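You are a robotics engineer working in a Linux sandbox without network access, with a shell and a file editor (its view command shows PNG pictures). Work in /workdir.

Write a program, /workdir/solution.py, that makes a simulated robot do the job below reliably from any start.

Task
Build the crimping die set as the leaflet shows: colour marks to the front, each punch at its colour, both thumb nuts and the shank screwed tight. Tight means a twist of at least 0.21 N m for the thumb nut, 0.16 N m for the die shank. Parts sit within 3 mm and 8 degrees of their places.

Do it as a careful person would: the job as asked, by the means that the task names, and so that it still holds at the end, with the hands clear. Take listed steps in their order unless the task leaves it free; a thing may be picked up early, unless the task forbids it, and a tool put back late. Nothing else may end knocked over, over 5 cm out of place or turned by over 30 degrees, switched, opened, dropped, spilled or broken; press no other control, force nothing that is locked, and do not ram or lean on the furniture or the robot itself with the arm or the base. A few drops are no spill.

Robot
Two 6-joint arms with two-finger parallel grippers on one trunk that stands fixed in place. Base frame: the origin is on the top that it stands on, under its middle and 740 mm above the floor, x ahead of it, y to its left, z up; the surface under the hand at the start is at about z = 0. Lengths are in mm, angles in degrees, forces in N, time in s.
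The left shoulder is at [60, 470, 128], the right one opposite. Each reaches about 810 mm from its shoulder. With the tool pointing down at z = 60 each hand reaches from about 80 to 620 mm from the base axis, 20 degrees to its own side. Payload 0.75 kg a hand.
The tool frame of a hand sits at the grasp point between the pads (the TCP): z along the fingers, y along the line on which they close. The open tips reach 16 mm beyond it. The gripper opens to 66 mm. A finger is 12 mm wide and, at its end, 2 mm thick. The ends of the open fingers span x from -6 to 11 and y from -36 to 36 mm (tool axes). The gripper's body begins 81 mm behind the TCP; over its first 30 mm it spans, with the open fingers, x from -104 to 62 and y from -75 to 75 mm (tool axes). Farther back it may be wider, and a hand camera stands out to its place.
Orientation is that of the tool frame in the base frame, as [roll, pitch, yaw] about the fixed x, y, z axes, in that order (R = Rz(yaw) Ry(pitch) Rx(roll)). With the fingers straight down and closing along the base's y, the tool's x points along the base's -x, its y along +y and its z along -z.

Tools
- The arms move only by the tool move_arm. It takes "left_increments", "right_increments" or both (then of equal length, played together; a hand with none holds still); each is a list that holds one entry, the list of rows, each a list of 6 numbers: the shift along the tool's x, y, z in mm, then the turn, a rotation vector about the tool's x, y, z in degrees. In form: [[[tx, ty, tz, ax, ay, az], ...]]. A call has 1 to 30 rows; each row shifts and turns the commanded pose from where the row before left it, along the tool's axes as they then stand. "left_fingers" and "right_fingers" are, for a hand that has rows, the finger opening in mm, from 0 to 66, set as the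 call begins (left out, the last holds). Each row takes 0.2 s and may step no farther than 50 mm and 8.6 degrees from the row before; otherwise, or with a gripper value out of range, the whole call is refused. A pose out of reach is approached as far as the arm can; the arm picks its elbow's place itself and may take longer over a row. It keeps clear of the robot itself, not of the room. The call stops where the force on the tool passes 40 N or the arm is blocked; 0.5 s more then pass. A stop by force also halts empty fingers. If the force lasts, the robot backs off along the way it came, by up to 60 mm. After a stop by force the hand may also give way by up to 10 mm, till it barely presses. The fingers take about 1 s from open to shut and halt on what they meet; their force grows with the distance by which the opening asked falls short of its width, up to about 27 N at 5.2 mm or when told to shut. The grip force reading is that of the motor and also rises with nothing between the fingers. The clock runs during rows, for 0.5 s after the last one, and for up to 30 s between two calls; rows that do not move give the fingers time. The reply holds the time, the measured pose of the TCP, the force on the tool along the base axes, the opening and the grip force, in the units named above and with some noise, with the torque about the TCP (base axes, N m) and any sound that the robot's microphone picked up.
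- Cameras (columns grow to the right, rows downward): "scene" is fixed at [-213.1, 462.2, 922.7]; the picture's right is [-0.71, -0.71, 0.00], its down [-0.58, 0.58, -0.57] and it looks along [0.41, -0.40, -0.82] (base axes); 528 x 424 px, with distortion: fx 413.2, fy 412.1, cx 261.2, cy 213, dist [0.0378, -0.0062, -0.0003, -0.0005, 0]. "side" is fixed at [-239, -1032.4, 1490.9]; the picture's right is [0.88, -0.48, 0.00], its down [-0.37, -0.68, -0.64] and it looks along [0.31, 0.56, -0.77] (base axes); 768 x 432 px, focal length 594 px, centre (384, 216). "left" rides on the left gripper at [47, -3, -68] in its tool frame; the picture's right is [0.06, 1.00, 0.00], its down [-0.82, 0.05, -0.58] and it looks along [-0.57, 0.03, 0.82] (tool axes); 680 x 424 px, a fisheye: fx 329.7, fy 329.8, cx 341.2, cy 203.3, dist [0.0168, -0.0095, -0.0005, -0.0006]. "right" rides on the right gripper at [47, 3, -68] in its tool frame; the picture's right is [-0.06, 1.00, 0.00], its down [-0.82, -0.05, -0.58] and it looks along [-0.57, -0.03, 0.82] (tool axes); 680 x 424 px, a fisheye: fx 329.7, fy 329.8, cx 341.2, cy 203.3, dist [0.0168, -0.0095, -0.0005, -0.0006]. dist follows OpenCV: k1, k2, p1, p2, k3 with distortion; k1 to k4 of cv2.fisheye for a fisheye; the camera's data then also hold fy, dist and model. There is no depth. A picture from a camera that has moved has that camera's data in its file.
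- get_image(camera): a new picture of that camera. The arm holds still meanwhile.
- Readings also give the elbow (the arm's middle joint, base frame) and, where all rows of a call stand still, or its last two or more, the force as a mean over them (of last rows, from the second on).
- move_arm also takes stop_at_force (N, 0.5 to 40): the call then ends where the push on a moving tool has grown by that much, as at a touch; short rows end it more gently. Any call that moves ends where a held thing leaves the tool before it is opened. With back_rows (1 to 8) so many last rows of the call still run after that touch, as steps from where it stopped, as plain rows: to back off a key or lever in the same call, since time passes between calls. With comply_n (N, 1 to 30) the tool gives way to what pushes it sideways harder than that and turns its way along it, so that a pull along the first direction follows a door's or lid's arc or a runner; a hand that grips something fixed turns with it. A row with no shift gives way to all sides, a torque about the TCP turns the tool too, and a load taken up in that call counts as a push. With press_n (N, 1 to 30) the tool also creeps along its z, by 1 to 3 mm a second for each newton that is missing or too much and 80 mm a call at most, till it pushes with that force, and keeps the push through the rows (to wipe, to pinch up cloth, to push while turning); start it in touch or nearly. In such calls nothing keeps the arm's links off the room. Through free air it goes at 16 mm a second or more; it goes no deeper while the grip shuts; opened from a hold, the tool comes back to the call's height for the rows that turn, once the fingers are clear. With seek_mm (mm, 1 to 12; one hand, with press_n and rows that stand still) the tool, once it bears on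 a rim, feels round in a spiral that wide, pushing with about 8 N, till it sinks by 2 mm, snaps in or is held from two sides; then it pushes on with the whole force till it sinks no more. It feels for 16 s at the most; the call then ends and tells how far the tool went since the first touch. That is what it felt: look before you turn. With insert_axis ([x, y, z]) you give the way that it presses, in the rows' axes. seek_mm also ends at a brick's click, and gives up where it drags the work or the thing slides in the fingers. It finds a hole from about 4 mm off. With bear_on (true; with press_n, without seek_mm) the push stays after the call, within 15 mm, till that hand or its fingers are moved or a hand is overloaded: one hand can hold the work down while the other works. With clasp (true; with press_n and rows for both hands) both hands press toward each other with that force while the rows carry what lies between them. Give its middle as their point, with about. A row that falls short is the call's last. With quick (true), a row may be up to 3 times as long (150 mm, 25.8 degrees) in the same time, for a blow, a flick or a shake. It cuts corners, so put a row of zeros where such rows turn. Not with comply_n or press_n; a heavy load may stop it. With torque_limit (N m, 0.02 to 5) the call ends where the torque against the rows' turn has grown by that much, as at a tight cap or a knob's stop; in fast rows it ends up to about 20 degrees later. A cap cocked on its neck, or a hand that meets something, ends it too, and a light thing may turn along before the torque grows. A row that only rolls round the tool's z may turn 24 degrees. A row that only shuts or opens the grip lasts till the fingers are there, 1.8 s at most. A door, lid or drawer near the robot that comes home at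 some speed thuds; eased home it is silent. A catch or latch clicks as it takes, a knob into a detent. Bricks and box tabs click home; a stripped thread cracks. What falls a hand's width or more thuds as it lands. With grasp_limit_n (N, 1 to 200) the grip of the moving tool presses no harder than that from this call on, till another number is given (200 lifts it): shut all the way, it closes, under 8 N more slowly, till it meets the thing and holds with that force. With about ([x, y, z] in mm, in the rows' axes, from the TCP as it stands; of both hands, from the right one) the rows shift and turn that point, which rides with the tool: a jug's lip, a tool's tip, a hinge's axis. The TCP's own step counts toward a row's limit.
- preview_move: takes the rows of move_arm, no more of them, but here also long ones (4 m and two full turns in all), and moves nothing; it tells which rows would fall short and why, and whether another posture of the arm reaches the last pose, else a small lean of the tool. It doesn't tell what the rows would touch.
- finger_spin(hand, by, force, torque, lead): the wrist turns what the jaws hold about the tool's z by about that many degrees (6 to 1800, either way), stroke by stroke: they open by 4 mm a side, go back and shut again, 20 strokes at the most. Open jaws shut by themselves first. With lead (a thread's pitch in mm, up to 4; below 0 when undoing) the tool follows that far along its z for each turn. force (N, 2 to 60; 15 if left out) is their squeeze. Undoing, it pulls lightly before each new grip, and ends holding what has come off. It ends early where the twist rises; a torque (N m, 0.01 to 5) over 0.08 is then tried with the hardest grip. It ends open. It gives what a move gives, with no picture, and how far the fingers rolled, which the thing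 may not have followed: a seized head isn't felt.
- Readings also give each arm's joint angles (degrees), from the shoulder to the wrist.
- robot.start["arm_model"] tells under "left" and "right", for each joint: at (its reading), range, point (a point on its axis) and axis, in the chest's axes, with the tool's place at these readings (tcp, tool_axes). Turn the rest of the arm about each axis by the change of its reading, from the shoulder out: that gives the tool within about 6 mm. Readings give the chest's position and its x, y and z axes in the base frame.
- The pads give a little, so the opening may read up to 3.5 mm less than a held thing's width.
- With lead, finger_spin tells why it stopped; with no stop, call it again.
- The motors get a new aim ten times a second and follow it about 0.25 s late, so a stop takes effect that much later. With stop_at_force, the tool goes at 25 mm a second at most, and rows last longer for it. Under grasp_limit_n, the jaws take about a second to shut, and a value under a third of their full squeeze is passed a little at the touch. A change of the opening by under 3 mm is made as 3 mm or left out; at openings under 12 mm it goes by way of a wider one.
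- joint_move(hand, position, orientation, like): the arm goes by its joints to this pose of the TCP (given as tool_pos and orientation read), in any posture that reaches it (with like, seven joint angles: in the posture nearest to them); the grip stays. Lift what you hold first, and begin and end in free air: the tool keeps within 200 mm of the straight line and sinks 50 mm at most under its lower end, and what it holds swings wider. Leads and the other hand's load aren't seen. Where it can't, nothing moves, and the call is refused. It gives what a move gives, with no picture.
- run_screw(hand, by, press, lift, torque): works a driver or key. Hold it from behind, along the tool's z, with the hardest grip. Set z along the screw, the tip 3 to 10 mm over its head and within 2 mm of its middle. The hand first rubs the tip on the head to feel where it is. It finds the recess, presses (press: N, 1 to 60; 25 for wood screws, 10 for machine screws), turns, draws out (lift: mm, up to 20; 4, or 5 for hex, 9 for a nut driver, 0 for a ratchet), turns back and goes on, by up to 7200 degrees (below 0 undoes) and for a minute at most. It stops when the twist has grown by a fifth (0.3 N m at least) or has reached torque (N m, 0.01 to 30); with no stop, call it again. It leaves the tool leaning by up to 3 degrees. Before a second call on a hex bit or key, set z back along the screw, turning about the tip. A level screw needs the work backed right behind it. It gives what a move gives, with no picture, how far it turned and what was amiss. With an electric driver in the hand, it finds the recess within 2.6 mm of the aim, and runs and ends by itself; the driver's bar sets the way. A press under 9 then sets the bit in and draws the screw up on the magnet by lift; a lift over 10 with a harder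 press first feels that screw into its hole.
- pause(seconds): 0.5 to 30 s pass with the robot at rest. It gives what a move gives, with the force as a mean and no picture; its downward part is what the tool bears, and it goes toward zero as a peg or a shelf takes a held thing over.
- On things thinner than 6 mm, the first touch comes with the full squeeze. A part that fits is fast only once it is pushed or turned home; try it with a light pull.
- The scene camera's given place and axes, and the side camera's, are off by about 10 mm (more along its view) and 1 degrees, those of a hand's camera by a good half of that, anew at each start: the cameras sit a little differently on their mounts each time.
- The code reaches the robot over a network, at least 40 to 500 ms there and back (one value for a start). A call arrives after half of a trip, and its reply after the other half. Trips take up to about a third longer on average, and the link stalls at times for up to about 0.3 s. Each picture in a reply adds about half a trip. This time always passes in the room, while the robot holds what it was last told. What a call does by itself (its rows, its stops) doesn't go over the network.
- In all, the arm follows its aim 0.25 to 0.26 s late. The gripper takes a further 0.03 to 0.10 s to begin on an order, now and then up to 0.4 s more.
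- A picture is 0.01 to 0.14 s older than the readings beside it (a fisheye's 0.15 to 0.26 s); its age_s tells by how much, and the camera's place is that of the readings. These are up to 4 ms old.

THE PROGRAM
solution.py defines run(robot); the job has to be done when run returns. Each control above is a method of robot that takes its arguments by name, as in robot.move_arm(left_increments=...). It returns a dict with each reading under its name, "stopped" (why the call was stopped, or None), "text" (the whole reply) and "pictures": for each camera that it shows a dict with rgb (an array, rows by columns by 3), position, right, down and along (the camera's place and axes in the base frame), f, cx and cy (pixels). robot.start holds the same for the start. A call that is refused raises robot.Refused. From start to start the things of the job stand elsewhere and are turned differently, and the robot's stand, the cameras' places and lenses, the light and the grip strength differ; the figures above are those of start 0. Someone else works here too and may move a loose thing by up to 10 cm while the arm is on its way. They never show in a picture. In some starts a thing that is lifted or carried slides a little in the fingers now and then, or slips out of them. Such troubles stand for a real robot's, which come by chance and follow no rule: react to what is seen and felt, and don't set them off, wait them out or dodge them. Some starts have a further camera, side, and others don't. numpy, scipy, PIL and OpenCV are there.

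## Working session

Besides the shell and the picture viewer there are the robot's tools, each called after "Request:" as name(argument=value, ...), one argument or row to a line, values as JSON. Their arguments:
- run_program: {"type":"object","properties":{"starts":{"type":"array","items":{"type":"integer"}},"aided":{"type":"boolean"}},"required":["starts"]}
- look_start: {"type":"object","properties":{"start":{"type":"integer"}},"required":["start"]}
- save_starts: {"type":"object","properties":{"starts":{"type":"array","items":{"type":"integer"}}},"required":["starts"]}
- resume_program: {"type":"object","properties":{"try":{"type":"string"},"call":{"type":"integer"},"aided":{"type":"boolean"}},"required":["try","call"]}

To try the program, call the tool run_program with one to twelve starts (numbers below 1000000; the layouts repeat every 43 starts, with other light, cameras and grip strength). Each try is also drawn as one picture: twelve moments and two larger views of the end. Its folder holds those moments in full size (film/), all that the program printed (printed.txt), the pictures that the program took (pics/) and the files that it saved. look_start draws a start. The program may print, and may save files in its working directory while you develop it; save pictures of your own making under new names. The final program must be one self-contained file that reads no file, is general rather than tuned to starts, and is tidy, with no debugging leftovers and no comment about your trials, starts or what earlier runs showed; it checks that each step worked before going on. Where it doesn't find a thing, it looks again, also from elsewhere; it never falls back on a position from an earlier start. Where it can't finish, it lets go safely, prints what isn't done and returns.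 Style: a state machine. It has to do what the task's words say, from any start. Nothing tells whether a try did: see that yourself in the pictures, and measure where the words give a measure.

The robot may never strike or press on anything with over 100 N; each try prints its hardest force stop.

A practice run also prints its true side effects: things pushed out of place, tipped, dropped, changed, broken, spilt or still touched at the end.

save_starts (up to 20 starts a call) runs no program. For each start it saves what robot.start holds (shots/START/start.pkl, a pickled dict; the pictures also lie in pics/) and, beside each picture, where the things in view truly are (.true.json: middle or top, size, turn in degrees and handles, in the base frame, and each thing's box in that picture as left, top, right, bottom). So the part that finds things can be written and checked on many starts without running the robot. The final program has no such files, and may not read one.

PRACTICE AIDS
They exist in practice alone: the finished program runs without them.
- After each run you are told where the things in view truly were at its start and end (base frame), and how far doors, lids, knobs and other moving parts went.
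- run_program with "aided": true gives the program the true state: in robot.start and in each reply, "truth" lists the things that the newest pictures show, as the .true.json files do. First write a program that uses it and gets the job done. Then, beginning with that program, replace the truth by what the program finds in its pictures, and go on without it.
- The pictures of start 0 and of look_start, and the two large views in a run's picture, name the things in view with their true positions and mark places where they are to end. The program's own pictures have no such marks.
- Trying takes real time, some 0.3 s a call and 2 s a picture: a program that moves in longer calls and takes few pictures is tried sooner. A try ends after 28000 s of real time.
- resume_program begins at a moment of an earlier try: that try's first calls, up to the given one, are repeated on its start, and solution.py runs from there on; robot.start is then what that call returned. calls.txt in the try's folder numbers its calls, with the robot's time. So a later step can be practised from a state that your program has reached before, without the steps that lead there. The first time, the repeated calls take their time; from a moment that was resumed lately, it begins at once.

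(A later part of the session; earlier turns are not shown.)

```bash
cd /workdir && cat src/8_cell.py src/7_plan.py
```

```text
# ---------------------------------------------------------------- looking and getting about

SURVEY_SPOTS = ((230, 350), (400, 350), (520, 300), (500, 90), (370, 110), (230, 100), (80, 110), (90, 280))


def finger_offset(view):
    """Where, within 16 mm of their supposed place, the dark fingers stand out best from the picture."""
    edges, bright = finger_edges(view.gap).edges, cv2.GaussianBlur(view.lab[..., 0], (0, 0), 2)
    pixels, normals = view.image_edges(view.tool, edges[:, :3], edges[:, 3:])
    middles = np.repeat(pixels.reshape(2, -1, 2).mean(1), len(pixels) // 2, axis=0)
    outward = normals * np.sign(((pixels - middles) * normals).sum(1, keepdims=True))
    offsets = np.array(list(product(np.arange(-16, 17, 1.6), repeat=3)))
    pixels = project(apply(inverse(view.arm.mount), edges[:, :3] + offsets[:, None]))
    contrast = sample(bright, pixels + 5 * outward) - sample(bright, pixels - 5 * outward)
    return offsets[np.clip(contrast, -15, 15).mean(1).argmax()]


def guess_shoe(view, assembly, covers):
    """Looks for the shoe by its colour and edges, without a hint of its place."""
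    likeness, best = view.likeness("shoe"), Fit(np.eye(4))
    for middle, _, _ in view.blobs(likeness, 1500)[:2]:
        x, y, _ = view.ground(middle, SHOE_TOP)
        options = [view.overlap(likeness, SHOE_BLOCK, on_table(x, y, yaw), 40) for yaw in range(0, 180, 6)]
        score, place = max(options, key=lambda option: option[0])
        if score > 0.2:
            place = view.overlap(likeness, SHOE_BLOCK, place, 10)[1]
            fit = view.fit(assembly, place, covers, (25, 25, 25, 6, 6, 6), (9, 7, 5, 4, 3, 2, 1.5, 1.2, 1.2))
            best = max(best, fit, key=lambda fit: fit.support * fit.count)
    return best


def locate_shoe(view, assembly, shoe, covers):
    """Fits the shoe where it was; failing that, shifted and turned from there, or wherever its colour is."""
    def fitted(start):
        return view.fit(assembly, start, covers, (8, 8, 3, 1, 1, 5), (7, 5, 4, 3, 2, 1.5, 1.2, 1.2))

    fits = [fitted(shoe)]
    if fits[0].support < 0.65:
        guess = guess_shoe(view, assembly, covers).pose
        fits.append(fitted(guess @ about_z(180 * (guess[:3, 0] @ shoe[:3, 0] < 0))))
        fits += [fitted(view.slide(assembly, shoe @ about_z(turn), covers, 60)) for turn in range(-24, 25, 6)]
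    return max(fits, key=lambda fit: fit.support)


def front_vote(view, shoe):
    """How much brighter the place of the shoe's white front mark is than the place opposite."""
    spots = apply(shoe, [FRONT_MARK, np.multiply(FRONT_MARK, (-1, -1, 1))])
    pixels = view.pixels(spots)
    if not (in_picture(pixels) * sample(view.open_pixels, pixels)).all() or SHOE.moved(shoe).hides(view.camera[:3, 3], spots + (0, 0, 3), 2).any():
        return 0.0
    front, back = sample(cv2.GaussianBlur(view.lab[..., 0], (0, 0), 1.5), pixels)
    return front - back


class Cell:
    """Both arms at the bench, one working at a time, and what is in the working hand."""

    def __init__(self, robot):
        self.arms = [Arm(robot, "right"), Arm(robot, "left")]
        self.bench = Bench()
        self.arm = self.arms[1]
        self.load = None            # the part in the hand
        self.held = np.eye(4)       # its pose in the tool frame

    def use(self, arm):
        if arm is not self.arm:
            self.park()
            self.arm = arm

    def park(self):
        self.travel(shift(330, SHOULDER[self.arm.side][1], 230) @ pointing_down(0), OPEN)

    def cloud(self):
        """Points over the hand and its load, in the tool frame."""
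        if self.load:
            return np.vstack([gripper_cloud(self.arm.gap), apply(self.held, self.load.kind.shape.cloud)])
        return np.vstack([gripper_cloud(OPEN), gripper_cloud(min(self.arm.gap, 40))])

    def travel(self, goal, opening=None):
        arm = self.arm
        if not arm.aim_known:
            arm.regain_aim()
        arm.sweep(route(arm, goal, self.bench.obstacles(), self.cloud()), None if self.load else opening, 0.7 if self.load else 1)

    def get_clear(self, over_table=58):
        """Rises straight up until the hand and its load are over what stands around them."""
        lowest = min(apply(self.arm.tool, self.cloud()), key=lambda point: point[2])
        height = (PILLAR_TOP + 10 if self.bench.by_shoe(lowest, 5) else over_table) - lowest[2]
        if height > 0:
            self.arm.rise(height, step=8)

    def view_of(self, arm, target, distances=(350, 420), leans=(-12, 0, 12), past=Shape(), unlike=()):
        """Takes a picture from the handiest viewpoint that sees the target past a shape and unlike other pictures; or None."""
        def effort(option):
            tool, distance, lean = option
            likeness = max((unit(target - view.camera[:3, 3]) @ unit(target - (tool @ arm.mount)[:3, 3]) for view in unlike), default=0)
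            moving = abs(arm.joints_for(tool) - arm.joints) @ (1, 1, 1, 0.7, 0.7, 0.4) / 4
            return moving + 40 * distances.index(distance) + 25 * leans.index(lean) + 900 * max(0, likeness - 0.6)

        target, obstacles, cloud = np.array(target, float), self.bench.obstacles(), self.cloud()
        for tool, _, _ in sorted(viewpoints(arm, target, distances, leans), key=effort):
            if free_space(obstacles, cloud, tool) > TRAVEL_MARGIN + 5 and not past.hides((tool @ arm.mount)[:3, 3], target[None], grow=6).any():
                self.use(arm)
                self.travel(tool, OPEN)
                return arm.look()
        return None

    def look_for(self, part, spot, other_side):
        """Looks for a missing part on the table about a spot; tells whether it is there."""
        view = self.view_of(self.nearest_arm(spot), spot, (250, 300, 360, 420), (0, 12, -12) if other_side else (-12, 0, 12))
        if view:
            self.bench.update([view], any_way=[part.kind])
        return part.rest is not None and self.inspect(part)

    def views_around(self, target, arms, distances, past=Shape()):
        """Pictures of the target from different sides, one by each of these arms, past a shape if that can be."""
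        views, leans = [], (22, 10, 34, -5)
        for arm in arms:
            view = self.view_of(arm, target, distances, leans, past, views) or self.view_of(arm, target, distances, leans, unlike=views)
            views += [view] * bool(view)
        if not views:
            raise Trouble("no camera gets a view of the place")
        return views

    def inspect(self, part):
        """Looks at a part on the table from two sides to tell how it lies; tells whether it is there."""
        target, known = np.r_[part.place[:2, 3], 12], self.bench.obstacles(part)
        views = self.views_around(target, [self.nearest_arm(target)] * 2, (170, 210, 260, 320, 400), known)
        inspection = Inspection(part.kind, views, known, self.bench.lookalikes(part))
        options = list(inspection.on_table(target))
        if len(views) > 1 and all(option.score < 0.5 for option in options):
            options += inspection.tumbled(target, 50)
        note("identify", part.kind.name, [v.n for v in inspection.views], [(o.rest.name, round(float(o.score), 2)) for o in sorted(options, key=lambda o: -o.score)[:14:2]])  #D
        return self.take_best(part, options, 0.33)

    def inspect_shoe(self, part, seats):
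        """Looks from all round for a part in one of these seats, on the shoe or against it; tells whether it is there."""
        bench = self.bench
        target = bench.shoe[:3, 3] + (0, 0, 45)
        arms = sorted(self.arms, key=lambda arm: arm is not self.arm)
        views = self.views_around(target, [arm for arm in arms for _ in range(3 if arm is self.nearest_arm(target) else 2)], (240, 290, 340))
        for view in views:
            fit = locate_shoe(view, bench.assembly(), bench.shoe, view.covers())
            if fit.support > 0.35:
                view.correction = bench.shoe @ inverse(fit.pose)
        inspection = Inspection(part.kind, views, bench.obstacles(part), bench.lookalikes(part))
        options = list(inspection.seated(bench.shoe @ seat for seat in seats))
        if all(option.score < 0.5 for option in options):
            options += inspection.tumbled(target, 150)
        note("on shoe", part.kind.name, [v.n for v in inspection.views], [(o.rest.name, round(float(o.score), 2), apply(inverse(self.bench.shoe) @ o.pose, (0, 0, o.kind.height / 2)), o.pose[:3, 2]) for o in sorted(options, key=lambda o: -o.score)[:3]])  #D
        return self.take_best(part, options, 0.4)

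    @staticmethod
    def take_best(part, options, least):
        best = max(options, key=lambda option: option.score, default=Part(part.kind))
        part.rest, part.place = (best.rest, best.place) if best.score > least else (None, part.place)
        return part.rest is not None

    def nearest_arm(self, point):
        return min(self.arms, key=lambda arm: norm(point[:2] - SHOULDER[arm.side][:2]))

    def survey(self):
        """Pictures of the whole table."""
        views = (self.view_of(arm, (x, np.copysign(y, SHOULDER[arm.side][1]), 0)) for arm in self.arms for x, y in SURVEY_SPOTS)
        return [view for view in views if view]

    def covers(self, view):
        """The fingers and their load."""
        return view.covers() + self.load.kind.shape.moved(view.tool @ self.held) if self.load else view.covers()

    def sight_fingers(self, arm, views):
        """Finds how the camera sits on the hand, from the mean of its pictures, in which only the fingers are sharp."""
        view = View(arm, np.mean([view.rgb for view in views if view.arm is arm], axis=0))
        tool = view.tool
        fit = view.fit(finger_edges(view.gap), tool, Shape(), (12, 12, 12, 0.7, 0.7, 0.7), (6, 4, 3, 2, 1.5, 1.2), tool @ shift(*finger_offset(view)))
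        note("fingers", arm.side, fit.support, twist(inverse(tool) @ fit.pose))  #D
        if fit.support < 0.6:
            raise Trouble(f"the {arm.side} camera does not show its fingers")
        arm.note_sighting(view, "fingers", fit)
        calibrate([arm], np.eye(4))

    def sight_shoe(self, view):
        """Adds the shoe in this picture to the calibration; tells whether it was seen well."""
        shoe, covers = self.bench.shoe, view.covers()
        fit = view.fit(SHOE, shoe, covers, (15, 15, 15, 4, 4, 4), (5, 4, 3, 2, 1.5, 1.2, 1.2), view.slide(SHOE, shoe, covers, 24))
        if fit.support < 0.8 and (guess := guess_shoe(view, SHOE, covers)).support > fit.support and apart(guess.pose, shoe) < 90:
            place = guess.pose @ about_z(180 * (guess.pose[:3, 0] @ shoe[:3, 0] < 0))
            fit = view.fit(SHOE, place, covers, (15, 15, 15, 4, 4, 4), (1.5, 1.2))
        note("shoe", view.n, view.arm.side, fit.support, fit.count, twist(inverse(shoe) @ fit.pose))  #D
        if fit.support > 0.7 and fit.count > 150:
            view.arm.note_sighting(view, "shoe", fit)
            self.bench.shoe = calibrate(self.arms, shoe)
            return True
        return False

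    def circle_shoe(self, arm):
        """Pictures of the shoe from postures that differ as much as they can."""
        obstacles, cloud = self.bench.obstacles(), gripper_cloud(OPEN)
        options = [(arm.joints_for(tool), tool, distance)
                   for tool, distance, _ in viewpoints(arm, self.bench.shoe[:3, 3] + (0, 0, 30), (250, 300, 360, 440), (-25, -10, 5, 20, 35))
                   if tool[2, 3] > 150 and free_space(obstacles, cloud, tool, 60) > 50]
        if not options:
            raise Trouble(f"the {arm.side} camera cannot get a view of the shoe")
        chosen = [min(options, key=lambda option: option[2] + abs(option[0][3:] - (0, 70, 0)).sum())]
        for _ in range(7):
            chosen.append(max(options, key=lambda option: min(norm((option[0] - q) * (1, 1, 1, 1, 1, 0.6)) for q, _, _ in chosen) - option[2] / 6))
        self.use(arm)
        while chosen:
            _, tool, _ = chosen.pop(int(np.argmin([abs(q - arm.joints).max() for q, _, _ in chosen])))
            self.travel(tool)
            yield arm.look()

    def calibrate_on_shoe(self, survey):
        """Finds the shoe, the arms' errors and the shoe's front; gives the pictures taken for it."""
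        bluest = sorted(survey, key=lambda view: -view.likeness("shoe").sum())[:5]
        fit = max((guess_shoe(view, SHOE, view.covers()) for view in bluest), key=lambda fit: fit.support * fit.count)
        if fit.support < 0.55:
            raise Trouble("the shoe was not found")
        self.bench.shoe = on_table(*fit.pose[:2, 3], heading(fit.pose))
        views, missed = [], []
        for arm in self.arms[::-1]:
            for view in self.circle_shoe(arm):
                views.append(view)
                if not self.sight_shoe(view):
                    missed.append(view)
        for view in survey + missed:
            if in_picture(view.pixels(self.bench.shoe[:3, 3]), 40):
                self.sight_shoe(view)
        if min(len(arm.sightings) for arm in self.arms) < 4:
            raise Trouble("the shoe was not seen well enough to calibrate the arms")
        votes = [front_vote(view, self.bench.shoe) for view in views]
        note("front", np.array(votes))  #D
        if sum(votes) < 0:
            self.bench.shoe = self.bench.shoe @ about_z(180)
            for arm in self.arms:
                arm.sightings.clear()
        return views

    def sight_part(self, view, part):
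        """Refines the place of a part on the table; tells whether it is there."""
        kind, rest = part.kind, part.rest
        covers = view.covers() + self.bench.obstacles(part)
        score, place = view.overlap(view.likeness(kind.colour), rest.patch, part.place, 24)
        fits = [fit_lying(view, kind, rest, start, covers) for start in (part.place, place, view.slide(rest.shape, part.place, covers, 16))]
        fit = max(fits, key=lambda fit: fit.support)
        note("  part", view.n, kind.name, rest.name, score, fit.support, fit.count, twist(inverse(part.place) @ fit.pose))  #D
        FITS.append(("part", view.n, kind.name, rest.name, fit.pose @ rest.part, fit.support))  #D
        if score < 0.15 or fit.support < 0.35 or score + 1.5 * fit.support < 1.15:
            return False
        part.place = levelled(fit.pose)
        return True

    def sight_load(self, view):
        """Refines how the part sits between the fingers, where it may have slid or tipped; tells whether it may be there."""
        def fitted(change, doubt=0.0):
            fit = view.fit(shape, place @ change, covers, (3, 0.6, 3, 1.5, 3, 1.5), (5, 3, 2, 1.5, 1.2, 1.2))
            return fit.support + 0.7 * view.contrast(kind.colour, patch, fit.pose) - doubt, fit

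        kind, pinch = self.load.kind, shift(*TIP - (0, 0, 4))
        shape, patch = (shape.moved(inverse(pinch) @ self.held) for shape in (kind.shape, kind.patch or kind.shape))
        place, covers = view.tool @ pinch, view.covers() + self.bench.assembly().moved(self.bench.shoe)
< truncated lines 262-285 >
...      fit = max(fit, view.fit(assembly, view.slide(assembly, shoe, covers, 30), covers, doubt), key=lambda fit: fit.support)
        note("  shoe", view.n, fit.support, fit.count, twist(inverse(shoe) @ fit.pose))  #D
        FITS.append(("shoe", view.n, [(p.kind.name, p.place) for p in self.bench.parts if p.step and p is not without], None, fit.pose, fit.support))  #D
        if fit.support < 0.35:
            return None
        self.bench.shoe = on_table(*fit.pose[:2, 3], heading(fit.pose))
        return fit.pose

    def sight_seated(self, view, shoe, part, doubt):
        """Fits one part on the shoe; the fit's pose is in the shoe's frame."""
        shape, place = part.kind.shape, shoe @ part.place
        covers = self.covers(view) + self.bench.assembly(without=part).moved(shoe)
        starts = place, view.slide(shape, place, covers, 10)
        fit = max((view.fit(shape, place, covers, doubt, (3, 2, 1.5, 1.2, 1.2), start) for start in starts), key=lambda fit: fit.support)
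        FITS.append(("seated", view.n, part.kind.name, shoe @ part.place, fit.pose, fit.support))  #D
        fit.pose = inverse(shoe) @ fit.pose
        note("  seated", view.n, part.kind.name, fit.support, fit.count, twist(inverse(part.step.seat) @ fit.pose)[:5])  #D
        return fit

    def find_shoe_again(self):
        """Looks for the shoe from farther off, where it was and anywhere else in the picture; gives its pose."""
        bench = self.bench
        for arm, leans in product([self.arm] if self.load else sorted(self.arms, key=lambda arm: arm is not self.arm), ((0, -12), (12, 24))):
            if view := self.view_of(arm, bench.shoe[:3, 3] + (0, 0, 30), (300, 360, 430), leans):
                fit = locate_shoe(view, bench.assembly(), bench.shoe, self.covers(view))
                note("  shoe again", view.n, fit.support, fit.count, twist(inverse(bench.shoe) @ fit.pose))  #D
                if fit.support > 0.45:
                    bench.shoe = on_table(*fit.pose[:2, 3], heading(fit.pose))
                    return bench.shoe
        raise Trouble("the shoe was not found again")


# ---------------------------------------------------------------- choosing arm, grasp and way

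HOVER = 55.0            # over a grasp, where the part is looked at
ENTRY_HOVER = 14.0      # over the height at which a part starts to engage
RELAY_COST = 10.0
IN_SIGHT = TIP + np.array([(10, y, -6) for y in (-7, 0, 7)])     # points that the camera should see at work
FITTING_LEANS, CARRYING_LEANS, TURNING_LEANS = (0, 10, -10, 18, 25), (0, 12, -12, 24, -24, 34, 42), (-38, -34, 52, 56)
NEXT_REST = {"lying": "upright", "on end": "upright", "on its side": "on end"}


@dataclass
class Move:
    """One pick and place. grasp is the tool's pose in the part's frame; target the part's pose at the end."""
    arm: Arm
    grasp: np.ndarray
    target: np.ndarray
    cost: float
    rest: Rest = None       # how it will lie on the table; None if it goes to its seat
    place: np.ndarray = None


def cheapest(moves):
    return min((move for move in moves if move), key=lambda move: move.cost, default=None)


def any_move(_, relays=3):
    """Stands in for moves that are not planned yet."""
    return Move(None, None, None, relays * RELAY_COST)


def spans(part, grasp):
    """The part's width between the pads, and the opening with which the fingers come down around it."""
    width = 2 * part.kind.shape.moved(inverse(grasp)).half_width(PAD)
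    return width, min(OPEN, width + (10 if part.cramped else 18))


def strain(q):
    """How awkward a posture is for careful work."""
    stretched, flat_wrist, near_limit = max(0, 45 - q[2]) / 12, max(0, 35 - q[4]) / 15, max(0, 14 - joint_room(q)) / 7
    return stretched ** 2 + flat_wrist ** 2 + near_limit ** 2 + (q[5] / 140) ** 2


class Planner:
    """Plans the next move of one part among the things on the bench."""

    def __init__(self, arms, bench, part, step, refused, ignored=()):
        self.arms, self.bench, self.part, self.kind, self.step, self.refused = arms, bench, part, part.kind, step, refused
        self.obstacles = bench.obstacles(part, *ignored)
        self.seat = bench.shoe @ step.seat

    def best_tool(self, arm, tools, cloud, hover, least):
        """Cost and index of the best of these tool poses, each reached straight down from hover above it."""
        ranked = []
        for index, tool in enumerate(tools):
            postures = [arm.joints_for(shift(z=z) @ tool) for z in (0, hover)]
            refused = any(abs(postures - q).max(1).min() < 9 for side, q in self.refused if side == arm.side)
            if min(map(joint_room, postures)) > 1 and not refused:
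                ranked.append((max(map(strain, postures)), index))
        best = np.inf, None
        for cost, index in sorted(ranked):
            if cost >= best[0]:
                break
            points = apply(tools[index], cloud)
            if points[:, 2].min() < 1 or points[cloud[:, 2] < -30, 2].min() < 9:
                continue
            space = min(self.obstacles.clearance(points[cloud[:, 2] < limit] + (0, 0, z), 18) for z, limit in ((0, -3), (12, 20), (30, 20), (hover, 20)))
            if space > least and self.obstacles.clearance(points, 5) > 0.8:
                cramped = (max(0, 14 - space) / 4) ** 2 + ((60 - ARM_BASES.clearance(points, 60)) / 9) ** 2
                hidden = self.obstacles.hides(apply(tools[index], arm.mount[:3, 3]), apply(tools[index], IN_SIGHT)).mean()
                best = min(best, (cost + cramped + 9 * hidden, index))
        return best

    def picks(self, arm, part, leans, turning, ends=(0,)):
        """Grasps by which the arm can take the part, at its middle or toward its ends, with their costs."""
        kind, placed = self.kind, shift(z=-part.place[2, 3] * (part.place[2, 3] < 4)) @ part.pose
        spinning = not kind.period and abs(placed[2, 2]) > 0.99
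        across = placed[:3, 1] if kind.period or spinning else unit(np.cross(placed[:3, 2], (0, 0, 1)))
        across = across if abs(across[2]) < 0.7 else placed[:3, 2]
        middle = apply(placed, (0, 0, kind.height / 2))
        reach = np.vstack(part.shape.corners) - middle
        for lean, closing, end in product(leans, (across, -across)[:2 - spinning], (0,) if spinning else ends):
            back, tool = unit(np.cross((0, 0, 1), closing)), np.eye(4)
            tool[:3, :3] = np.column_stack([back, closing, np.cross(back, closing)]) @ rotation((0, -lean, 0))
            ahead = back * (end or np.sign(lean) * (turning and not spinning and abs(lean) > 30))
            along = ahead * np.clip((reach @ ahead).max() - (4 if kind in PUNCHES else 8), 0, 27)
            if part.rest.name == "upright":
                tool[:3, 3] = apply(placed, (0, 0, kind.pinch)) + along - tool[:3, :3] @ (TIP * (not self.step.torque, 1, 1) - (0, 0, abs(lean) / 14))
                tool[2, 3] += max(0, placed[2, 3] + max(1.5, kind.pinch - 1.5) - apply(tool, shut_gripper_cloud())[:, 2].min())
            else:
                tool[:3, 3] = middle + along + (0, 0, max(0, reach[:, 2].max() - 14)) - tool[:3, :3] @ (TIP - (0, 0, 4))
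            grasp = inverse(placed) @ tool
            turns = [about_z(angle) for angle in range(0, 360 if spinning else 1, 15)]
            cost, index = self.best_tool(arm, [placed @ turn @ grasp for turn in turns], gripper_cloud(spans(self.part, grasp)[1]), HOVER, 4)
            if index is not None:
                yield cost + 6 * abs(end), turns[index] @ grasp, lean

    def seating(self, arm, grasp):
        """Cost and pose of the best way to hold the part in its seat with this grasp."""
        targets = [self.seat @ about_z(angle) for angle in range(0, 360, self.kind.period or 15)]
        cloud = gripper_cloud(min(OPEN, spans(self.part, grasp)[0] + 8))
        cost, index = self.best_tool(arm, [shift(z=self.step.drop) @ target @ grasp for target in targets], cloud, self.step.entry + ENTRY_HOVER, 2.5)
        return cost, None if index is None else targets[index]

    def direct(self, part):
        """The best move that takes the part straight to its seat. Only a punch may be turned upright on the way."""
        punch, turning = self.kind in PUNCHES, part.rest.name != "upright"
        if turning and not (punch and part.rest.name == "lying"):
            return None
        leans = TURNING_LEANS if turning else (0,) if self.step.torque else FITTING_LEANS + (33, 42) * punch
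        best = None
        for lean, arm in product(leans, self.arms):
            leaning = 0 if turning else (lean / 10) ** 2
            if best is None or leaning < best.cost:
                for cost, grasp, _ in self.picks(arm, part, [lean], turning):
                    seating, target = self.seating(arm, grasp)
                    if target is not None:
                        best = cheapest([best, Move(arm, grasp, target, 0.5 * cost + seating + leaning)])
        return best

    def spots(self, rest, arms):
        """Free places on the table for the part, those handiest for the arms first."""
        def far(spot):
            return sum((max(0, abs(norm(spot - SHOULDER[arm.side][:2]) - 360) - 50) / 50) ** 2 for arm in arms) + norm(spot - self.seat[:2, 3]) / 400

        (x0, y0, _), (x1, y1, _) = rest.shape.bounds[:, 0].min(0) - 6, rest.shape.bounds[:, 1].max(0) + 6
        footprint = np.array(list(product(np.arange(x0, x1 + 8, 8), np.arange(y0, y1 + 8, 8), [8])))
        for spot in sorted(np.array(list(product(range(40, 520, 22), range(-440, 441, 22))), float), key=far):
            places = [on_table(*spot, yaw) for yaw in range(0, 360, 30)]
            if self.obstacles.clearance(np.array([[*spot, 8]])) > 30:
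                places = [place for place in places if self.bench.is_bare(apply(place, footprint)).all()
                          and self.obstacles.clearance(apply(place, footprint)) > 16]
                if places:
                    yield places

    def ways(self, rest, grasp):
        """The part's poses, in the frame of this rest, that the grasp can set down from above with the fingers level."""
        kind = self.kind
        spin = about_z(0 if kind.period else np.degrees(np.arctan2(grasp[0, 1], grasp[1, 1])))
        ends = [np.eye(4), about_y(180) @ shift(z=-kind.height)][:1 + kind.reversible]
        ways = [rest.part @ end @ about_z(turn) @ spin for end, turn in product(ends, (0,) if kind.period == 360 else (0, 180))]
        return [way for way in ways if (way @ grasp)[2, 2] < -0.5 and abs((way @ grasp)[2, 1]) < 0.1]

    def picks_toward(self, part, rest):
        """Arms and grasps by which the part can be taken up to be set down in this way."""
        turning = rest is not part.rest
        leans = TURNING_LEANS if turning else CARRYING_LEANS if rest.name == "upright" else (0, 12, -12)
        if part.rest.name == "askew" or (part.cramped and not turning):
            leans = CARRYING_LEANS + TURNING_LEANS
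        return [(arm, cost + (not turning) * (lean / 18) ** 2, grasp) for arm in self.arms
                for cost, grasp, lean in self.picks(arm, part, leans, turning, (0, 1, -1) if part.cramped else (0,)) if self.ways(rest, grasp)]

    def via_table(self, part, rest, then):
        """The best move that sets the part down to lie in this way; then gives the move that would follow."""
        picks = self.picks_toward(part, rest)
        return self.placing(picks, rest, rest is not part.rest, then) if picks else None

    def placing(self, picks, rest, turning, then):
        kind = self.kind
        fitter = min(self.arms, key=lambda arm: norm(self.seat[:2, 3] - SHOULDER[arm.side][:2]))
        carrier = min(picks, key=lambda pick: pick[1])[0]
        alike = not kind.period and rest.name != "lying"
        moves = []
        for places, _ in zip(self.spots(rest, [carrier] if turning else [carrier, fitter]), range(40)):
            for group in [places] if alike else [[place] for place in places]:
                move = cheapest(self.setting(*pick, rest, group) for pick in picks)
                following = move and then(Part(kind, rest, move.place))
                if following:
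                    move.cost += RELAY_COST + following.cost
                    moves.append(move)
            if len(moves) >= 5:
                break
        return cheapest(moves)

    def setting(self, arm, cost, grasp, rest, places):
        """The best move that sets the part down at one of the places with this grasp."""
        options = [(place, place @ way) for place, way in product(places, self.ways(rest, grasp))]
        cloud = gripper_cloud(spans(self.part, grasp)[1])
        placing, index = self.best_tool(arm, [target @ grasp for _, target in options], cloud, HOVER, 6)
        return None if index is None else Move(arm, grasp, options[index][1], 0.5 * (cost + placing), rest, options[index][0])

    def next_rest(self, part):
        name = NEXT_REST.get(part.rest.name, "on end" if self.kind.period else "lying")
        return next((rest for rest in self.kind.rests if rest.name == name), None)

    def onward(self, later):
        """What follows once the part lies like this; None if it could not be taken from there."""
        if later.rest.name == "upright" or self.kind in PUNCHES:
            ready = self.direct(later)
        else:
            ready = self.next_rest(later) and self.picks_toward(later, self.next_rest(later)) and any_move(later)
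        return ready or (self.picks_toward(later, later.rest) and any_move(later, 4))

    def turn_over(self, part):
        """A move that brings a part a quarter turn nearer to standing."""
        rest = self.next_rest(part)
        return rest and self.via_table(part, rest, self.onward)

    def put_down(self, arm, grasp):
        """A move that sets the held part down in any way that its grasp allows."""
        moves = (self.placing([(arm, 0, grasp)], rest, rest.name != "upright", any_move) for rest in self.kind.table_rests)
        return next((move for move in moves if move), None)

    def put_aside(self, blocked):
        """A move that takes the part away from one that it blocks."""
        rest = self.part.rest if self.part.rest in self.kind.table_rests else self.kind.table_rests[0]
        return self.via_table(self.part, rest, lambda later: apart(later.place, blocked.place) > 130 and any_move(later))

    def plan(self):
        part, direct = self.part, self.direct(self.part)
        if part.rest.name == "askew":
            return next(filter(None, (self.via_table(part, rest, self.onward) for rest in self.kind.table_rests)), None)
        if self.kind in PUNCHES:
            return direct or self.via_table(part, self.kind.table_rests[0], self.direct)
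        if part.rest.name != "upright":
            return self.turn_over(part) or self.via_table(part, part.rest, self.turn_over)
        if direct and direct.cost < RELAY_COST + 2:
            return direct
        return cheapest([direct, self.via_table(part, part.rest, self.direct)])
```

```bash
cd /workdir && cat src/6_bench.py src/4_parts.py src/3b_colour.py
```

```text
# ---------------------------------------------------------------- the bench and the ways across it

SIGHT = np.array([341.0, 120.0])     # the pixel at which things are looked at: clear of the fingers
TRAVEL_MARGIN = 24.0


class Bench:
    """What is known to stand on the table."""

    def __init__(self):
        self.shoe = None
        self.leaflet = leaflet_shape(760).moved(shift(470))
        self.parts = [Part(step.kind) for step in STEPS] + [Part(RACK)]
        self.bare = None

    @property
    def loose(self):
        return [part for part in self.parts if part.rest is not None]

    @property
    def missing(self):
        return [part for part in self.parts if part.rest is None and not part.step and part.kind is not RACK]

    def assembly(self, without=None):
        """The shoe with all that is on it, in its own frame."""
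        return sum((part.shape for part in self.parts if part.step and part is not without), SHOE)

    def fixtures(self):
        if self.shoe is None:
            return MAST + ARM_BASES + self.leaflet + Shape().box(300, 400, 0, 130, x=300)
        return MAST + ARM_BASES + self.leaflet + self.assembly().moved(self.shoe)

    def obstacles(self, *without):
        return sum((part.shape for part in self.loose if part not in without), self.fixtures())

    def lookalikes(self, part):
        """The known things that have a colour of this part."""
        colours = set(part.kind.colour.split())
        others = [other for other in self.parts if other is not part and colours & set(other.kind.colour.split())]
        seated = sum((other.shape for other in others if other.step), PILLARS if "steel" in colours else Shape())
        return sum((other.shape for other in others if other.rest), seated.moved(self.shoe) + MAST + ARM_BASES + self.leaflet)

    def by_shoe(self, point, margin):
        """Whether the point is over the shoe, or within the margin around it."""
        return (abs(apply(inverse(self.shoe), point)[:2]) < SHOE_BLOCK.bounds[0, 1, :2] + margin).all()

    def is_bare(self, points):
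        cells = np.round((np.asarray(points)[:, :2] - MAP_CORNER) / MAP_CELL).astype(int)
        return self.bare[tuple(np.clip(cells, 0, np.subtract(self.bare.shape, 1)).T)] > 0.5

    def rule_out(self, point):
        """Notes that the table is not free about this point."""
        self.bare[norm(MAP_POINTS[..., :2] - point[:2], 2) < 35] = 0

    def is_on_table(self, part):
        x, y = part.place[:2, 3]
        ring = [(x + 45 * np.cos(a), y + 45 * np.sin(a)) for a in np.arange(16) * np.pi / 8]
        return -45 < x < 740 and abs(y) < 640 and self.is_bare(ring).mean() > 0.4

    def update(self, views, any_way=()):
        """Takes in where the pictures show the loose parts; a part that has gone from its place counts as lost."""
        wanted = [part for part in self.parts if not part.step]
        fixtures = self.fixtures()
        found = [part for part in find_parts(views, list(dict.fromkeys(part.kind for part in wanted)), fixtures, any_way)
                 if part.score > 0.4 and self.is_on_table(part)]
        clears = [view.clear_of(fixtures) for view in views]
        unconfirmed = []
        for part in wanted:
            same = [new for new in found if new.kind is part.kind and part.rest and apart(new.place, part.place) < 20]
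            if new := min(same, key=lambda new: apart(new.place, part.place), default=None):
                found.remove(new)
                part.rest, part.place = new.rest, new.place
                continue
            if part.rest and part.kind is not RACK:
                likenesses = [view.likeness(part.kind.colour) for view in views]
                evidence = colour_evidence(part, views, likenesses, clears)
                if evidence is not None and evidence < 0.2:
                    part.rest = None
            unconfirmed.append(part)
        for new in found:
            owners = [part for part in unconfirmed if part.kind is new.kind
                      and (part.rest is None or (new.score > 0.6 and apart(new.place, part.place) < 125))]
            if owners and not any(clash(new, part) for part in self.loose if part not in owners):
                part = min(owners, key=lambda part: part.rest is not None)
                part.rest, part.place = new.rest, new.place
                unconfirmed.remove(part)
                note("found", part.kind.name, part.rest.name, new.score, part.place[:3, 3], heading(part.place))  #D


def free_space(obstacles, cloud, tool, enough=40.0):
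    points = apply(tool, cloud)
    return min(obstacles.clearance(points, enough), points[:, 2].min())


def raised(arm, joints, height):
    """Joint angles that lift the tool to the height, or as near to it as the arm gets."""
    tool = arm.tool_at(joints)
    lifted = shift(z=max(0.0, height - tool[2, 3])) @ tool
    inward = unit(np.r_[SHOULDER[arm.side][:2] - tool[:2, 3], 0])
    for pull in (0, 15, 30, 50, 75, 100, -25, -50):
        candidate = arm.joints_for(shift(*pull * inward) @ lifted)
        if joint_room(candidate) > min(0, joint_room(joints) - 1):
            return candidate
    return joints


def route(arm, goal, obstacles, cloud):
    """Joint waypoints from where the arm is to the goal: up, across and down, no higher than needed."""
    start, end = arm.joints, arm.joints_for(goal)
    ends = [(tool[:3, 3], free_space(obstacles, cloud, tool) - 4) for tool in (arm.tool, goal)]

    def spare(q):
        tool = arm.tool_at(q)
        needed = min([TRAVEL_MARGIN] + [space + 0.15 * norm(tool[:3, 3] - place) for place, space in ends])
        return free_space(obstacles, cloud, tool) - needed

    def least_spare(path):
        least = np.inf
        for a, b in zip([start] + path, path):
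            for q in np.linspace(a, b, 2 + int(abs(a - b) @ (8, 8, 6, 3, 3, 2) / 20))[1:]:
                least = min(least, spare(q))
                if least < best[0]:
                    return least
        return least

    def paths():
        if abs(start - end).max() < 25:
            yield [end]
        for height in (130, 165, 200, 240, 290):
            yield [raised(arm, start, height), raised(arm, end, height), end]
        chance = np.random.default_rng(0)
        for scatter in np.linspace(5, 35, 40):
            up, over = raised(arm, start, 240), raised(arm, end, 240)
            yield [up, np.clip((up + over) / 2 + scatter * chance.normal(size=6), JOINT_LOW, JOINT_HIGH), over, end]

    best = -14.0, None
    for path in paths():
        best = max(best, (least_spare(path), path), key=lambda option: option[0])
        if best[0] >= 0:
            break
    if best[1] is None:
        raise Trouble(f"no clear way for the {arm.side} arm")
    return best[1]


def viewpoints(arm, target, distances, leans):
    """Reachable tool poses from which the camera sees the target clear of the fingers."""
    sight = arm.mount[:3, :3] @ rays(SIGHT)
    for distance, lean, yaw in product(distances, leans, range(0, 360, 20)):
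        tool = pointing_down(yaw, lean)
        tool[:3, 3] = target - tool[:3, :3] @ (arm.mount[:3, 3] + distance * sight)
        if arm.room(tool) > 3 and norm(tool[:2, 3] - SHOULDER[arm.side][:2]) > 170:
            yield tool, distance, lean


# ---------------------------------------------------------------- the parts

@dataclass(frozen=True, eq=False)
class Rest:
    """A way in which a part lies on the table. Its frame is level, on the table under the part's middle."""
    name: str
    part: np.ndarray        # the part's pose in that frame
    shape: Shape
    patch: Shape
    yaws: tuple             # the headings that look different


@dataclass(frozen=True, eq=False)
class Kind:
    """A kind of part: how it looks, where it is pinched, and how it may be turned without a change."""
    name: str
    shape: Shape
    colour: str
    height: float
    width: float            # across the fingers
    pinch: float            # height of the finger tips over its foot
    period: int = 0         # turn about its z after which it looks the same; 0 for a round part
    patch: Shape = None     # the piece of it that has the colour, if not all
    reversible: bool = False
    slant: float = 0.0      # of its axis, when it lies on its side
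    raised: float = 0.0     # how high its foot usually is when it stands
    weight: float = 0.5     # in N

    @cached_property
    def rests(self):
        turns = [("upright", np.eye(4), self.period)]
        if self.period == 0:
            turns.append(("lying", about_y(90 + self.slant), 180 if self.reversible else 360))
        elif self.width < 30:
            turns += [("on its side", about_x(90), 360), ("on end", about_y(90), 360)]
        if not self.reversible and not self.raised:
            turns.append(("upside down", about_y(180), self.period))
        rests = []
        for name, turn, period in turns:
            part = turn @ shift(z=-self.height / 2)
            part = shift(z=self.raised * (name == "upright") - self.shape.moved(part).bounds[:, 0, 2].min()) @ part
            rests.append(self.rest(name, part, period))
        return rests

    def rest(self, name, part, period=0):
        yaws = tuple(range(0, max(period, 1), 6 if self.width > 40 else 12))
        return Rest(name, part, self.shape.moved(part), (self.patch or self.shape).moved(part), yaws)

    @property
    def table_rests(self):
        """The ways in which it can be set down: a punch, that is raised in its rack, topples off its tip."""
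        return self.rests[bool(self.raised):]


ANVIL = Kind("anvil", anvil_shape(), "black and steel", 24, 20, 12, 180, weight=1.5)
GUIDE = Kind("strip guide", guide_shape(), "brass", 19, 14, 5, 180)
POST = Kind("stop post", Shape().drum(7.3, 0, 40).circle(3.3, 39).circle(3.3, 1), "orange", 40, 14, 22, reversible=True)
SPRING = Kind("spring", Shape().drum(15.4, 1.7, 48.2).circle(7.8, 48.2).circle(7.8, 1.7).box(8, 8, 0, 50), "blue", 50, 30, 28, reversible=True)
BUSH = Kind("guide bush", Shape().drum(16.6, 0, 5.2).rod(11.6, 5.2, 27).circle(11.6, 27).circle(8.2, 27).circle(8.2, 0),
            "brass", 27, 23, 10, slant=10.5)
PUNCH_PLATE = Kind("punch plate", punch_plate_shape(), "steel", 12, 46, 1.5, 360, Shape().box(98, 23, 9, 12), weight=4.2)
PUNCH_SHAPE = Shape().drum(8.5, 34, 44).rod(4.7, 5, 34).rod(2, 0, 5, top=4.7)
PUNCHES = [Kind(colour + " punch", PUNCH_SHAPE, colour, 44, 17, 35.5, patch=Shape().rod(8.5, 34, 44), slant=-7.8, raised=4)
           for colour in ("red", "yellow", "green")]
TOP_PLATE = Kind("top plate", plate_shape(10, 8.5).rod(3.95, 10, 21).circle(3, 22), "black", 22, 46, 1.5, 180, weight=3.6)
NUT = Kind("thumb nut", nut_shape(), "steel", 16, 30, 5, patch=Shape().rod(15.6, 13, 16))
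SHANK = Kind("shank", shank_shape(), "steel", 40, 26, 14)
RACK = Kind("rack", Shape().block(61, 22, 0, 30, spacing=6), "wood", 30, 44, 0, 180)


@dataclass(eq=False)
class Part:
    """A part, and where it is known to be: lying at a place, or with rest None in a hand or on the shoe."""
    kind: Kind
    rest: Rest = None
    place: np.ndarray = None
    step: "Step" = None     # the step that put it on the shoe; its place is then in the shoe's frame
    score: float = 0.0
    cramped: bool = False   # whether it takes a narrow opening or an odd grasp to get at it

    @property
    def pose(self):
        return self.place if self.rest is None else self.place @ self.rest.part

    @property
    def shape(self):
        return self.kind.shape.moved(self.pose)


@dataclass(frozen=True, eq=False)
class Step:
    """A step of the leaflet: a part and its seat in the shoe's frame."""
    kind: Kind
    seat: np.ndarray
    entry: float            # height over the seat at which the part starts to engage
    snug: float             # height at which the fit gets close
    torque: float = 0.0     # that it has to be screwed to, in N m
    host: Kind = None       # the part that takes it, if not the shoe
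    drop: float = 0.0       # height from which it may be let slide home

    def holds(self, placed):
        """Whether a part with this pose in the shoe's frame is in this seat, or on its thread."""
        off = inverse(self.seat) @ placed
        facing = not self.kind.period or (heading(off) + 8) % self.kind.period < 16
        return facing and off[2, 2] > 0.99 and norm(off[:2, 3]) < 3.5 and -4 < off[2, 3] < 3.5 + THREAD_LENGTH * bool(self.torque)


def over_pillars(kind, z, snug, torque=0.0):
    return [Step(kind, shift(x, 0, z), PILLAR_TOP - z, snug - z, torque) for x in (-PILLAR_X, PILLAR_X)]


STEPS = [
    Step(ANVIL, shift(0, 0, SHOE_TOP), 6, 6),
    *(Step(GUIDE, shift(0, y, SHOE_TOP), 12, 12) for y in (-38, 38)),
    *(Step(POST, shift(x, 0, SHOE_TOP), 12, 12) for x in (-48, 48)),
    *over_pillars(SPRING, SHOE_TOP, PILLAR_SHOULDER),
    *over_pillars(BUSH, 72, PILLAR_SHOULDER),
    Step(PUNCH_PLATE, shift(0, 0, 77), PILLAR_TOP - 77, 22),
    *(Step(kind, shift(x, 0, 55), 34, 30, host=PUNCH_PLATE, drop=3) for kind, x in zip(PUNCHES, (-PUNCH_PITCH, 0, PUNCH_PITCH))),
    Step(TOP_PLATE, shift(0, 0, 99), PILLAR_TOP - 99, PILLAR_SHOULDER - 99),
    *over_pillars(NUT, 109, PILLAR_TOP, torque=0.21),
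    Step(SHANK, shift(0, 0, 109), 12, 12, torque=0.16, host=TOP_PLATE),
]


    @cached_property
    def open_pixels(self):
        """1 where the picture shows something other than the fingers or the lens's dark corners."""
        directions = GRID_RAYS.reshape(-1, 3)
        hidden = fingers(self.gap).moved(inverse(self.arm.mount)).hides(np.zeros(3), 300 * directions, grow=0.8)
        clear = (~hidden & (directions[:, 2] > 0.53)).reshape(GRID_RAYS.shape[:2])
        return cv2.resize(clear.astype(np.float32), (WIDTH, HEIGHT), interpolation=cv2.INTER_NEAREST)

    @cached_property
    def over_bench(self):
        """1 where an open pixel's ray ends within the working area."""
        x, y, _ = np.moveaxis(self.ground(project(GRID_RAYS)), -1, 0)
        inside = ((x > -130) & (x < 820) & (abs(y) < 700)).astype(np.float32)
        return cv2.resize(inside, (WIDTH, HEIGHT), interpolation=cv2.INTER_NEAREST) * self.open_pixels

    @cached_property
    def tint(self):
        """Per pixel: brightness, saturation and hue, with the table as the reference for light and white."""
        red, green, blue = np.moveaxis(np.log(cv2.GaussianBlur(self.rgb.astype(np.float32), (0, 0), 0.7) + 6), -1, 0)
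        tint = np.dstack([green, red - green, blue - green])
        bench = tint[::3, ::3][self.over_bench[::3, ::3] > 0]
        brown = bench[(bench[:, 1] - bench[:, 2] > 0.12) & (bench[:, 0] > 3.3)]
        table = np.median(brown if len(brown) else tint.reshape(-1, 3), axis=0)
        bright, red, blue = np.moveaxis(tint - table + np.float32(TABLE_TINT), -1, 0)
        return bright.copy(), np.hypot(red, blue), np.degrees(np.arctan2(red, -blue))

    def likeness(self, colour):
        """Per pixel, from 0 to 1: how well it has this colour."""
        glare = (self.rgb[..., :2].min(2) > 244) & (self.rgb[..., 2] < 243) & (colour in ("brass", "yellow"))
        return np.maximum(COLOURS[colour](*self.tint), glare).astype(np.float32) * self.open_pixels

    def clear_of(self, shape, depth=1200):
        """1 where the bench is seen past the fingers, and past the shape as far as it is nearer than depth."""
        camera = self.camera
        ends = apply(camera, depth * GRID_RAYS.reshape(-1, 3))
        clear = ~shape.hides(camera[:3, 3], ends, grow=2.5).reshape(GRID_RAYS.shape[:2])
        return cv2.resize(clear.astype(np.float32), (WIDTH, HEIGHT), interpolation=cv2.INTER_NEAREST) * self.over_bench

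    def silhouette(self, shape, place, origin, size):
        """The shape drawn into a window of the picture."""
        image = np.zeros(size[::-1], np.uint8)
        relative = inverse(self.camera) @ place
        for corners in shape.corners:
            outline = cv2.convexHull(((project(apply(relative, corners)) - origin) * 8).astype(np.int32))
            cv2.fillConvexPoly(image, outline, 1, shift=3)
        return image

    def overlap(self, likeness, shape, place, reach, clear=None):
        """Slides a lying shape by up to reach pixels to where it covers the colour best; gives the score and the pose."""
        pixels = self.pixels(apply(place, np.vstack(shape.corners)))
        rim = int(np.clip(0.2 * np.ptp(pixels, axis=0).min(), 3, 10))
        low, high = np.floor(pixels.min(0) - rim - 1).astype(int), np.ceil(pixels.max(0) + rim + 1).astype(int)
        if (high - low).max() > 900:
            return 0.0, place
        inside = self.silhouette(shape, place, low, high - low)
        around = cv2.dilate(inside, np.ones((2 * rim + 1,) * 2, np.uint8)) - inside
        size, middle = tuple((high - low + 2 * reach).tolist()), tuple((low + high - 1) / 2)
        window = np.float32([[1, 0, reach - low[0]], [0, 1, reach - low[1]]])
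        colour, seen = (cv2.warpAffine(image, window, size) for image in (likeness, self.open_pixels if clear is None else clear))
        hit, spill, shown = (cv2.matchTemplate(image, mask.astype(np.float32), cv2.TM_CCORR)
                             for image, mask in ((colour, inside), (colour, around), (seen, inside)))
        score = hit / (np.maximum(shown, 0.6 * inside.sum()) + spill + 1)
        _, best, _, at = cv2.minMaxLoc(score)
        height = np.vstack(shape.corners)[:, 2].mean() + place[2, 3]
        before, after = self.ground(np.array([middle, np.add(middle, at) - reach]), height)
        return best, shift(*(after - before)) @ place

    def contrast(self, colour, shape, place):
        """How much more of the colour there is just inside a shape's outline than just outside it."""
        inside = self.silhouette(shape, place, (0, 0), (WIDTH, HEIGHT))
        depth = cv2.distanceTransform(inside, cv2.DIST_L2, 3) - cv2.distanceTransform(1 - inside, cv2.DIST_L2, 3)
        likeness = self.likeness(colour)
        inner, outer = ((abs(depth - middle) < 3) * self.open_pixels for middle in (6, -6))
        return (likeness * inner).sum() / (inner.sum() + 1) - (likeness * outer).sum() / (outer.sum() + 1)

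    def blobs(self, likeness, least):
        """Middle, half size and area of the coloured patches, largest first."""
        _, _, stats, middles = cv2.connectedComponentsWithStats((likeness > 0.5).astype(np.uint8))
        found = [(middle, max(box[2:4]) // 2, box[4]) for box, middle in zip(stats[1:], middles[1:]) if box[4] >= least]
        return sorted(found, key=lambda blob: -blob[2])


def ramp(values, start, end):
    return np.clip((values - start) / (end - start), 0, 1)


def band(values, low, high, soft):
    return ramp(values, low - soft, low + soft) * ramp(values, high + soft, high - soft)


def steel(bright, saturation, hue):
    return ramp(saturation, 0.19, 0.12) * ramp(bright, -0.45, -0.2)


def black(bright, saturation, hue):
    return np.maximum(ramp(saturation, 0.22, 0.16) * ramp(bright, 0.0, -0.2), ramp(saturation, 0.5, 0.4) * ramp(bright, -0.8, -1.05))


TABLE_TINT = (0, 0.19, -0.19)
COLOURS = {
    "table": lambda bright, saturation, hue: band(saturation, 0.17, 0.36, 0.02) * band(hue, 25, 65, 3) * ramp(bright, -0.9, -0.7),
    "wood": lambda bright, saturation, hue: band(saturation, 0.34, 0.62, 0.03) * band(hue, 27, 48, 3) * ramp(bright, -0.7, -0.5),
    "shoe": lambda bright, saturation, hue: band(saturation, 0.12, 0.36, 0.03) * band(hue, -135, -100, 8) * ramp(bright, -0.8, -0.5),
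    "blue": lambda bright, saturation, hue: ramp(saturation, 0.28, 0.42) * band(hue, -172, -128, 6),
    "orange": lambda bright, saturation, hue: ramp(saturation, 0.48, 0.62) * band(hue, 27, 62, 3),
    "brass": lambda bright, saturation, hue: ramp(saturation, 0.42, 0.58) * band(hue, 4, 27, 3),
    "red": lambda bright, saturation, hue: ramp(saturation, 0.22, 0.36) * band(hue, 68, 102, 4),
    "yellow": lambda bright, saturation, hue: ramp(saturation, 0.2, 0.32) * band(hue, -10, 16, 3) * ramp(bright, -0.35, 0),
    "green": lambda bright, saturation, hue: ramp(saturation, 0.2, 0.32) * band(hue, -72, -28, 5),
    "steel": steel,
    "black": black,
    "black and steel": lambda *tint: np.minimum(steel(*tint) + black(*tint), 1),
}
```

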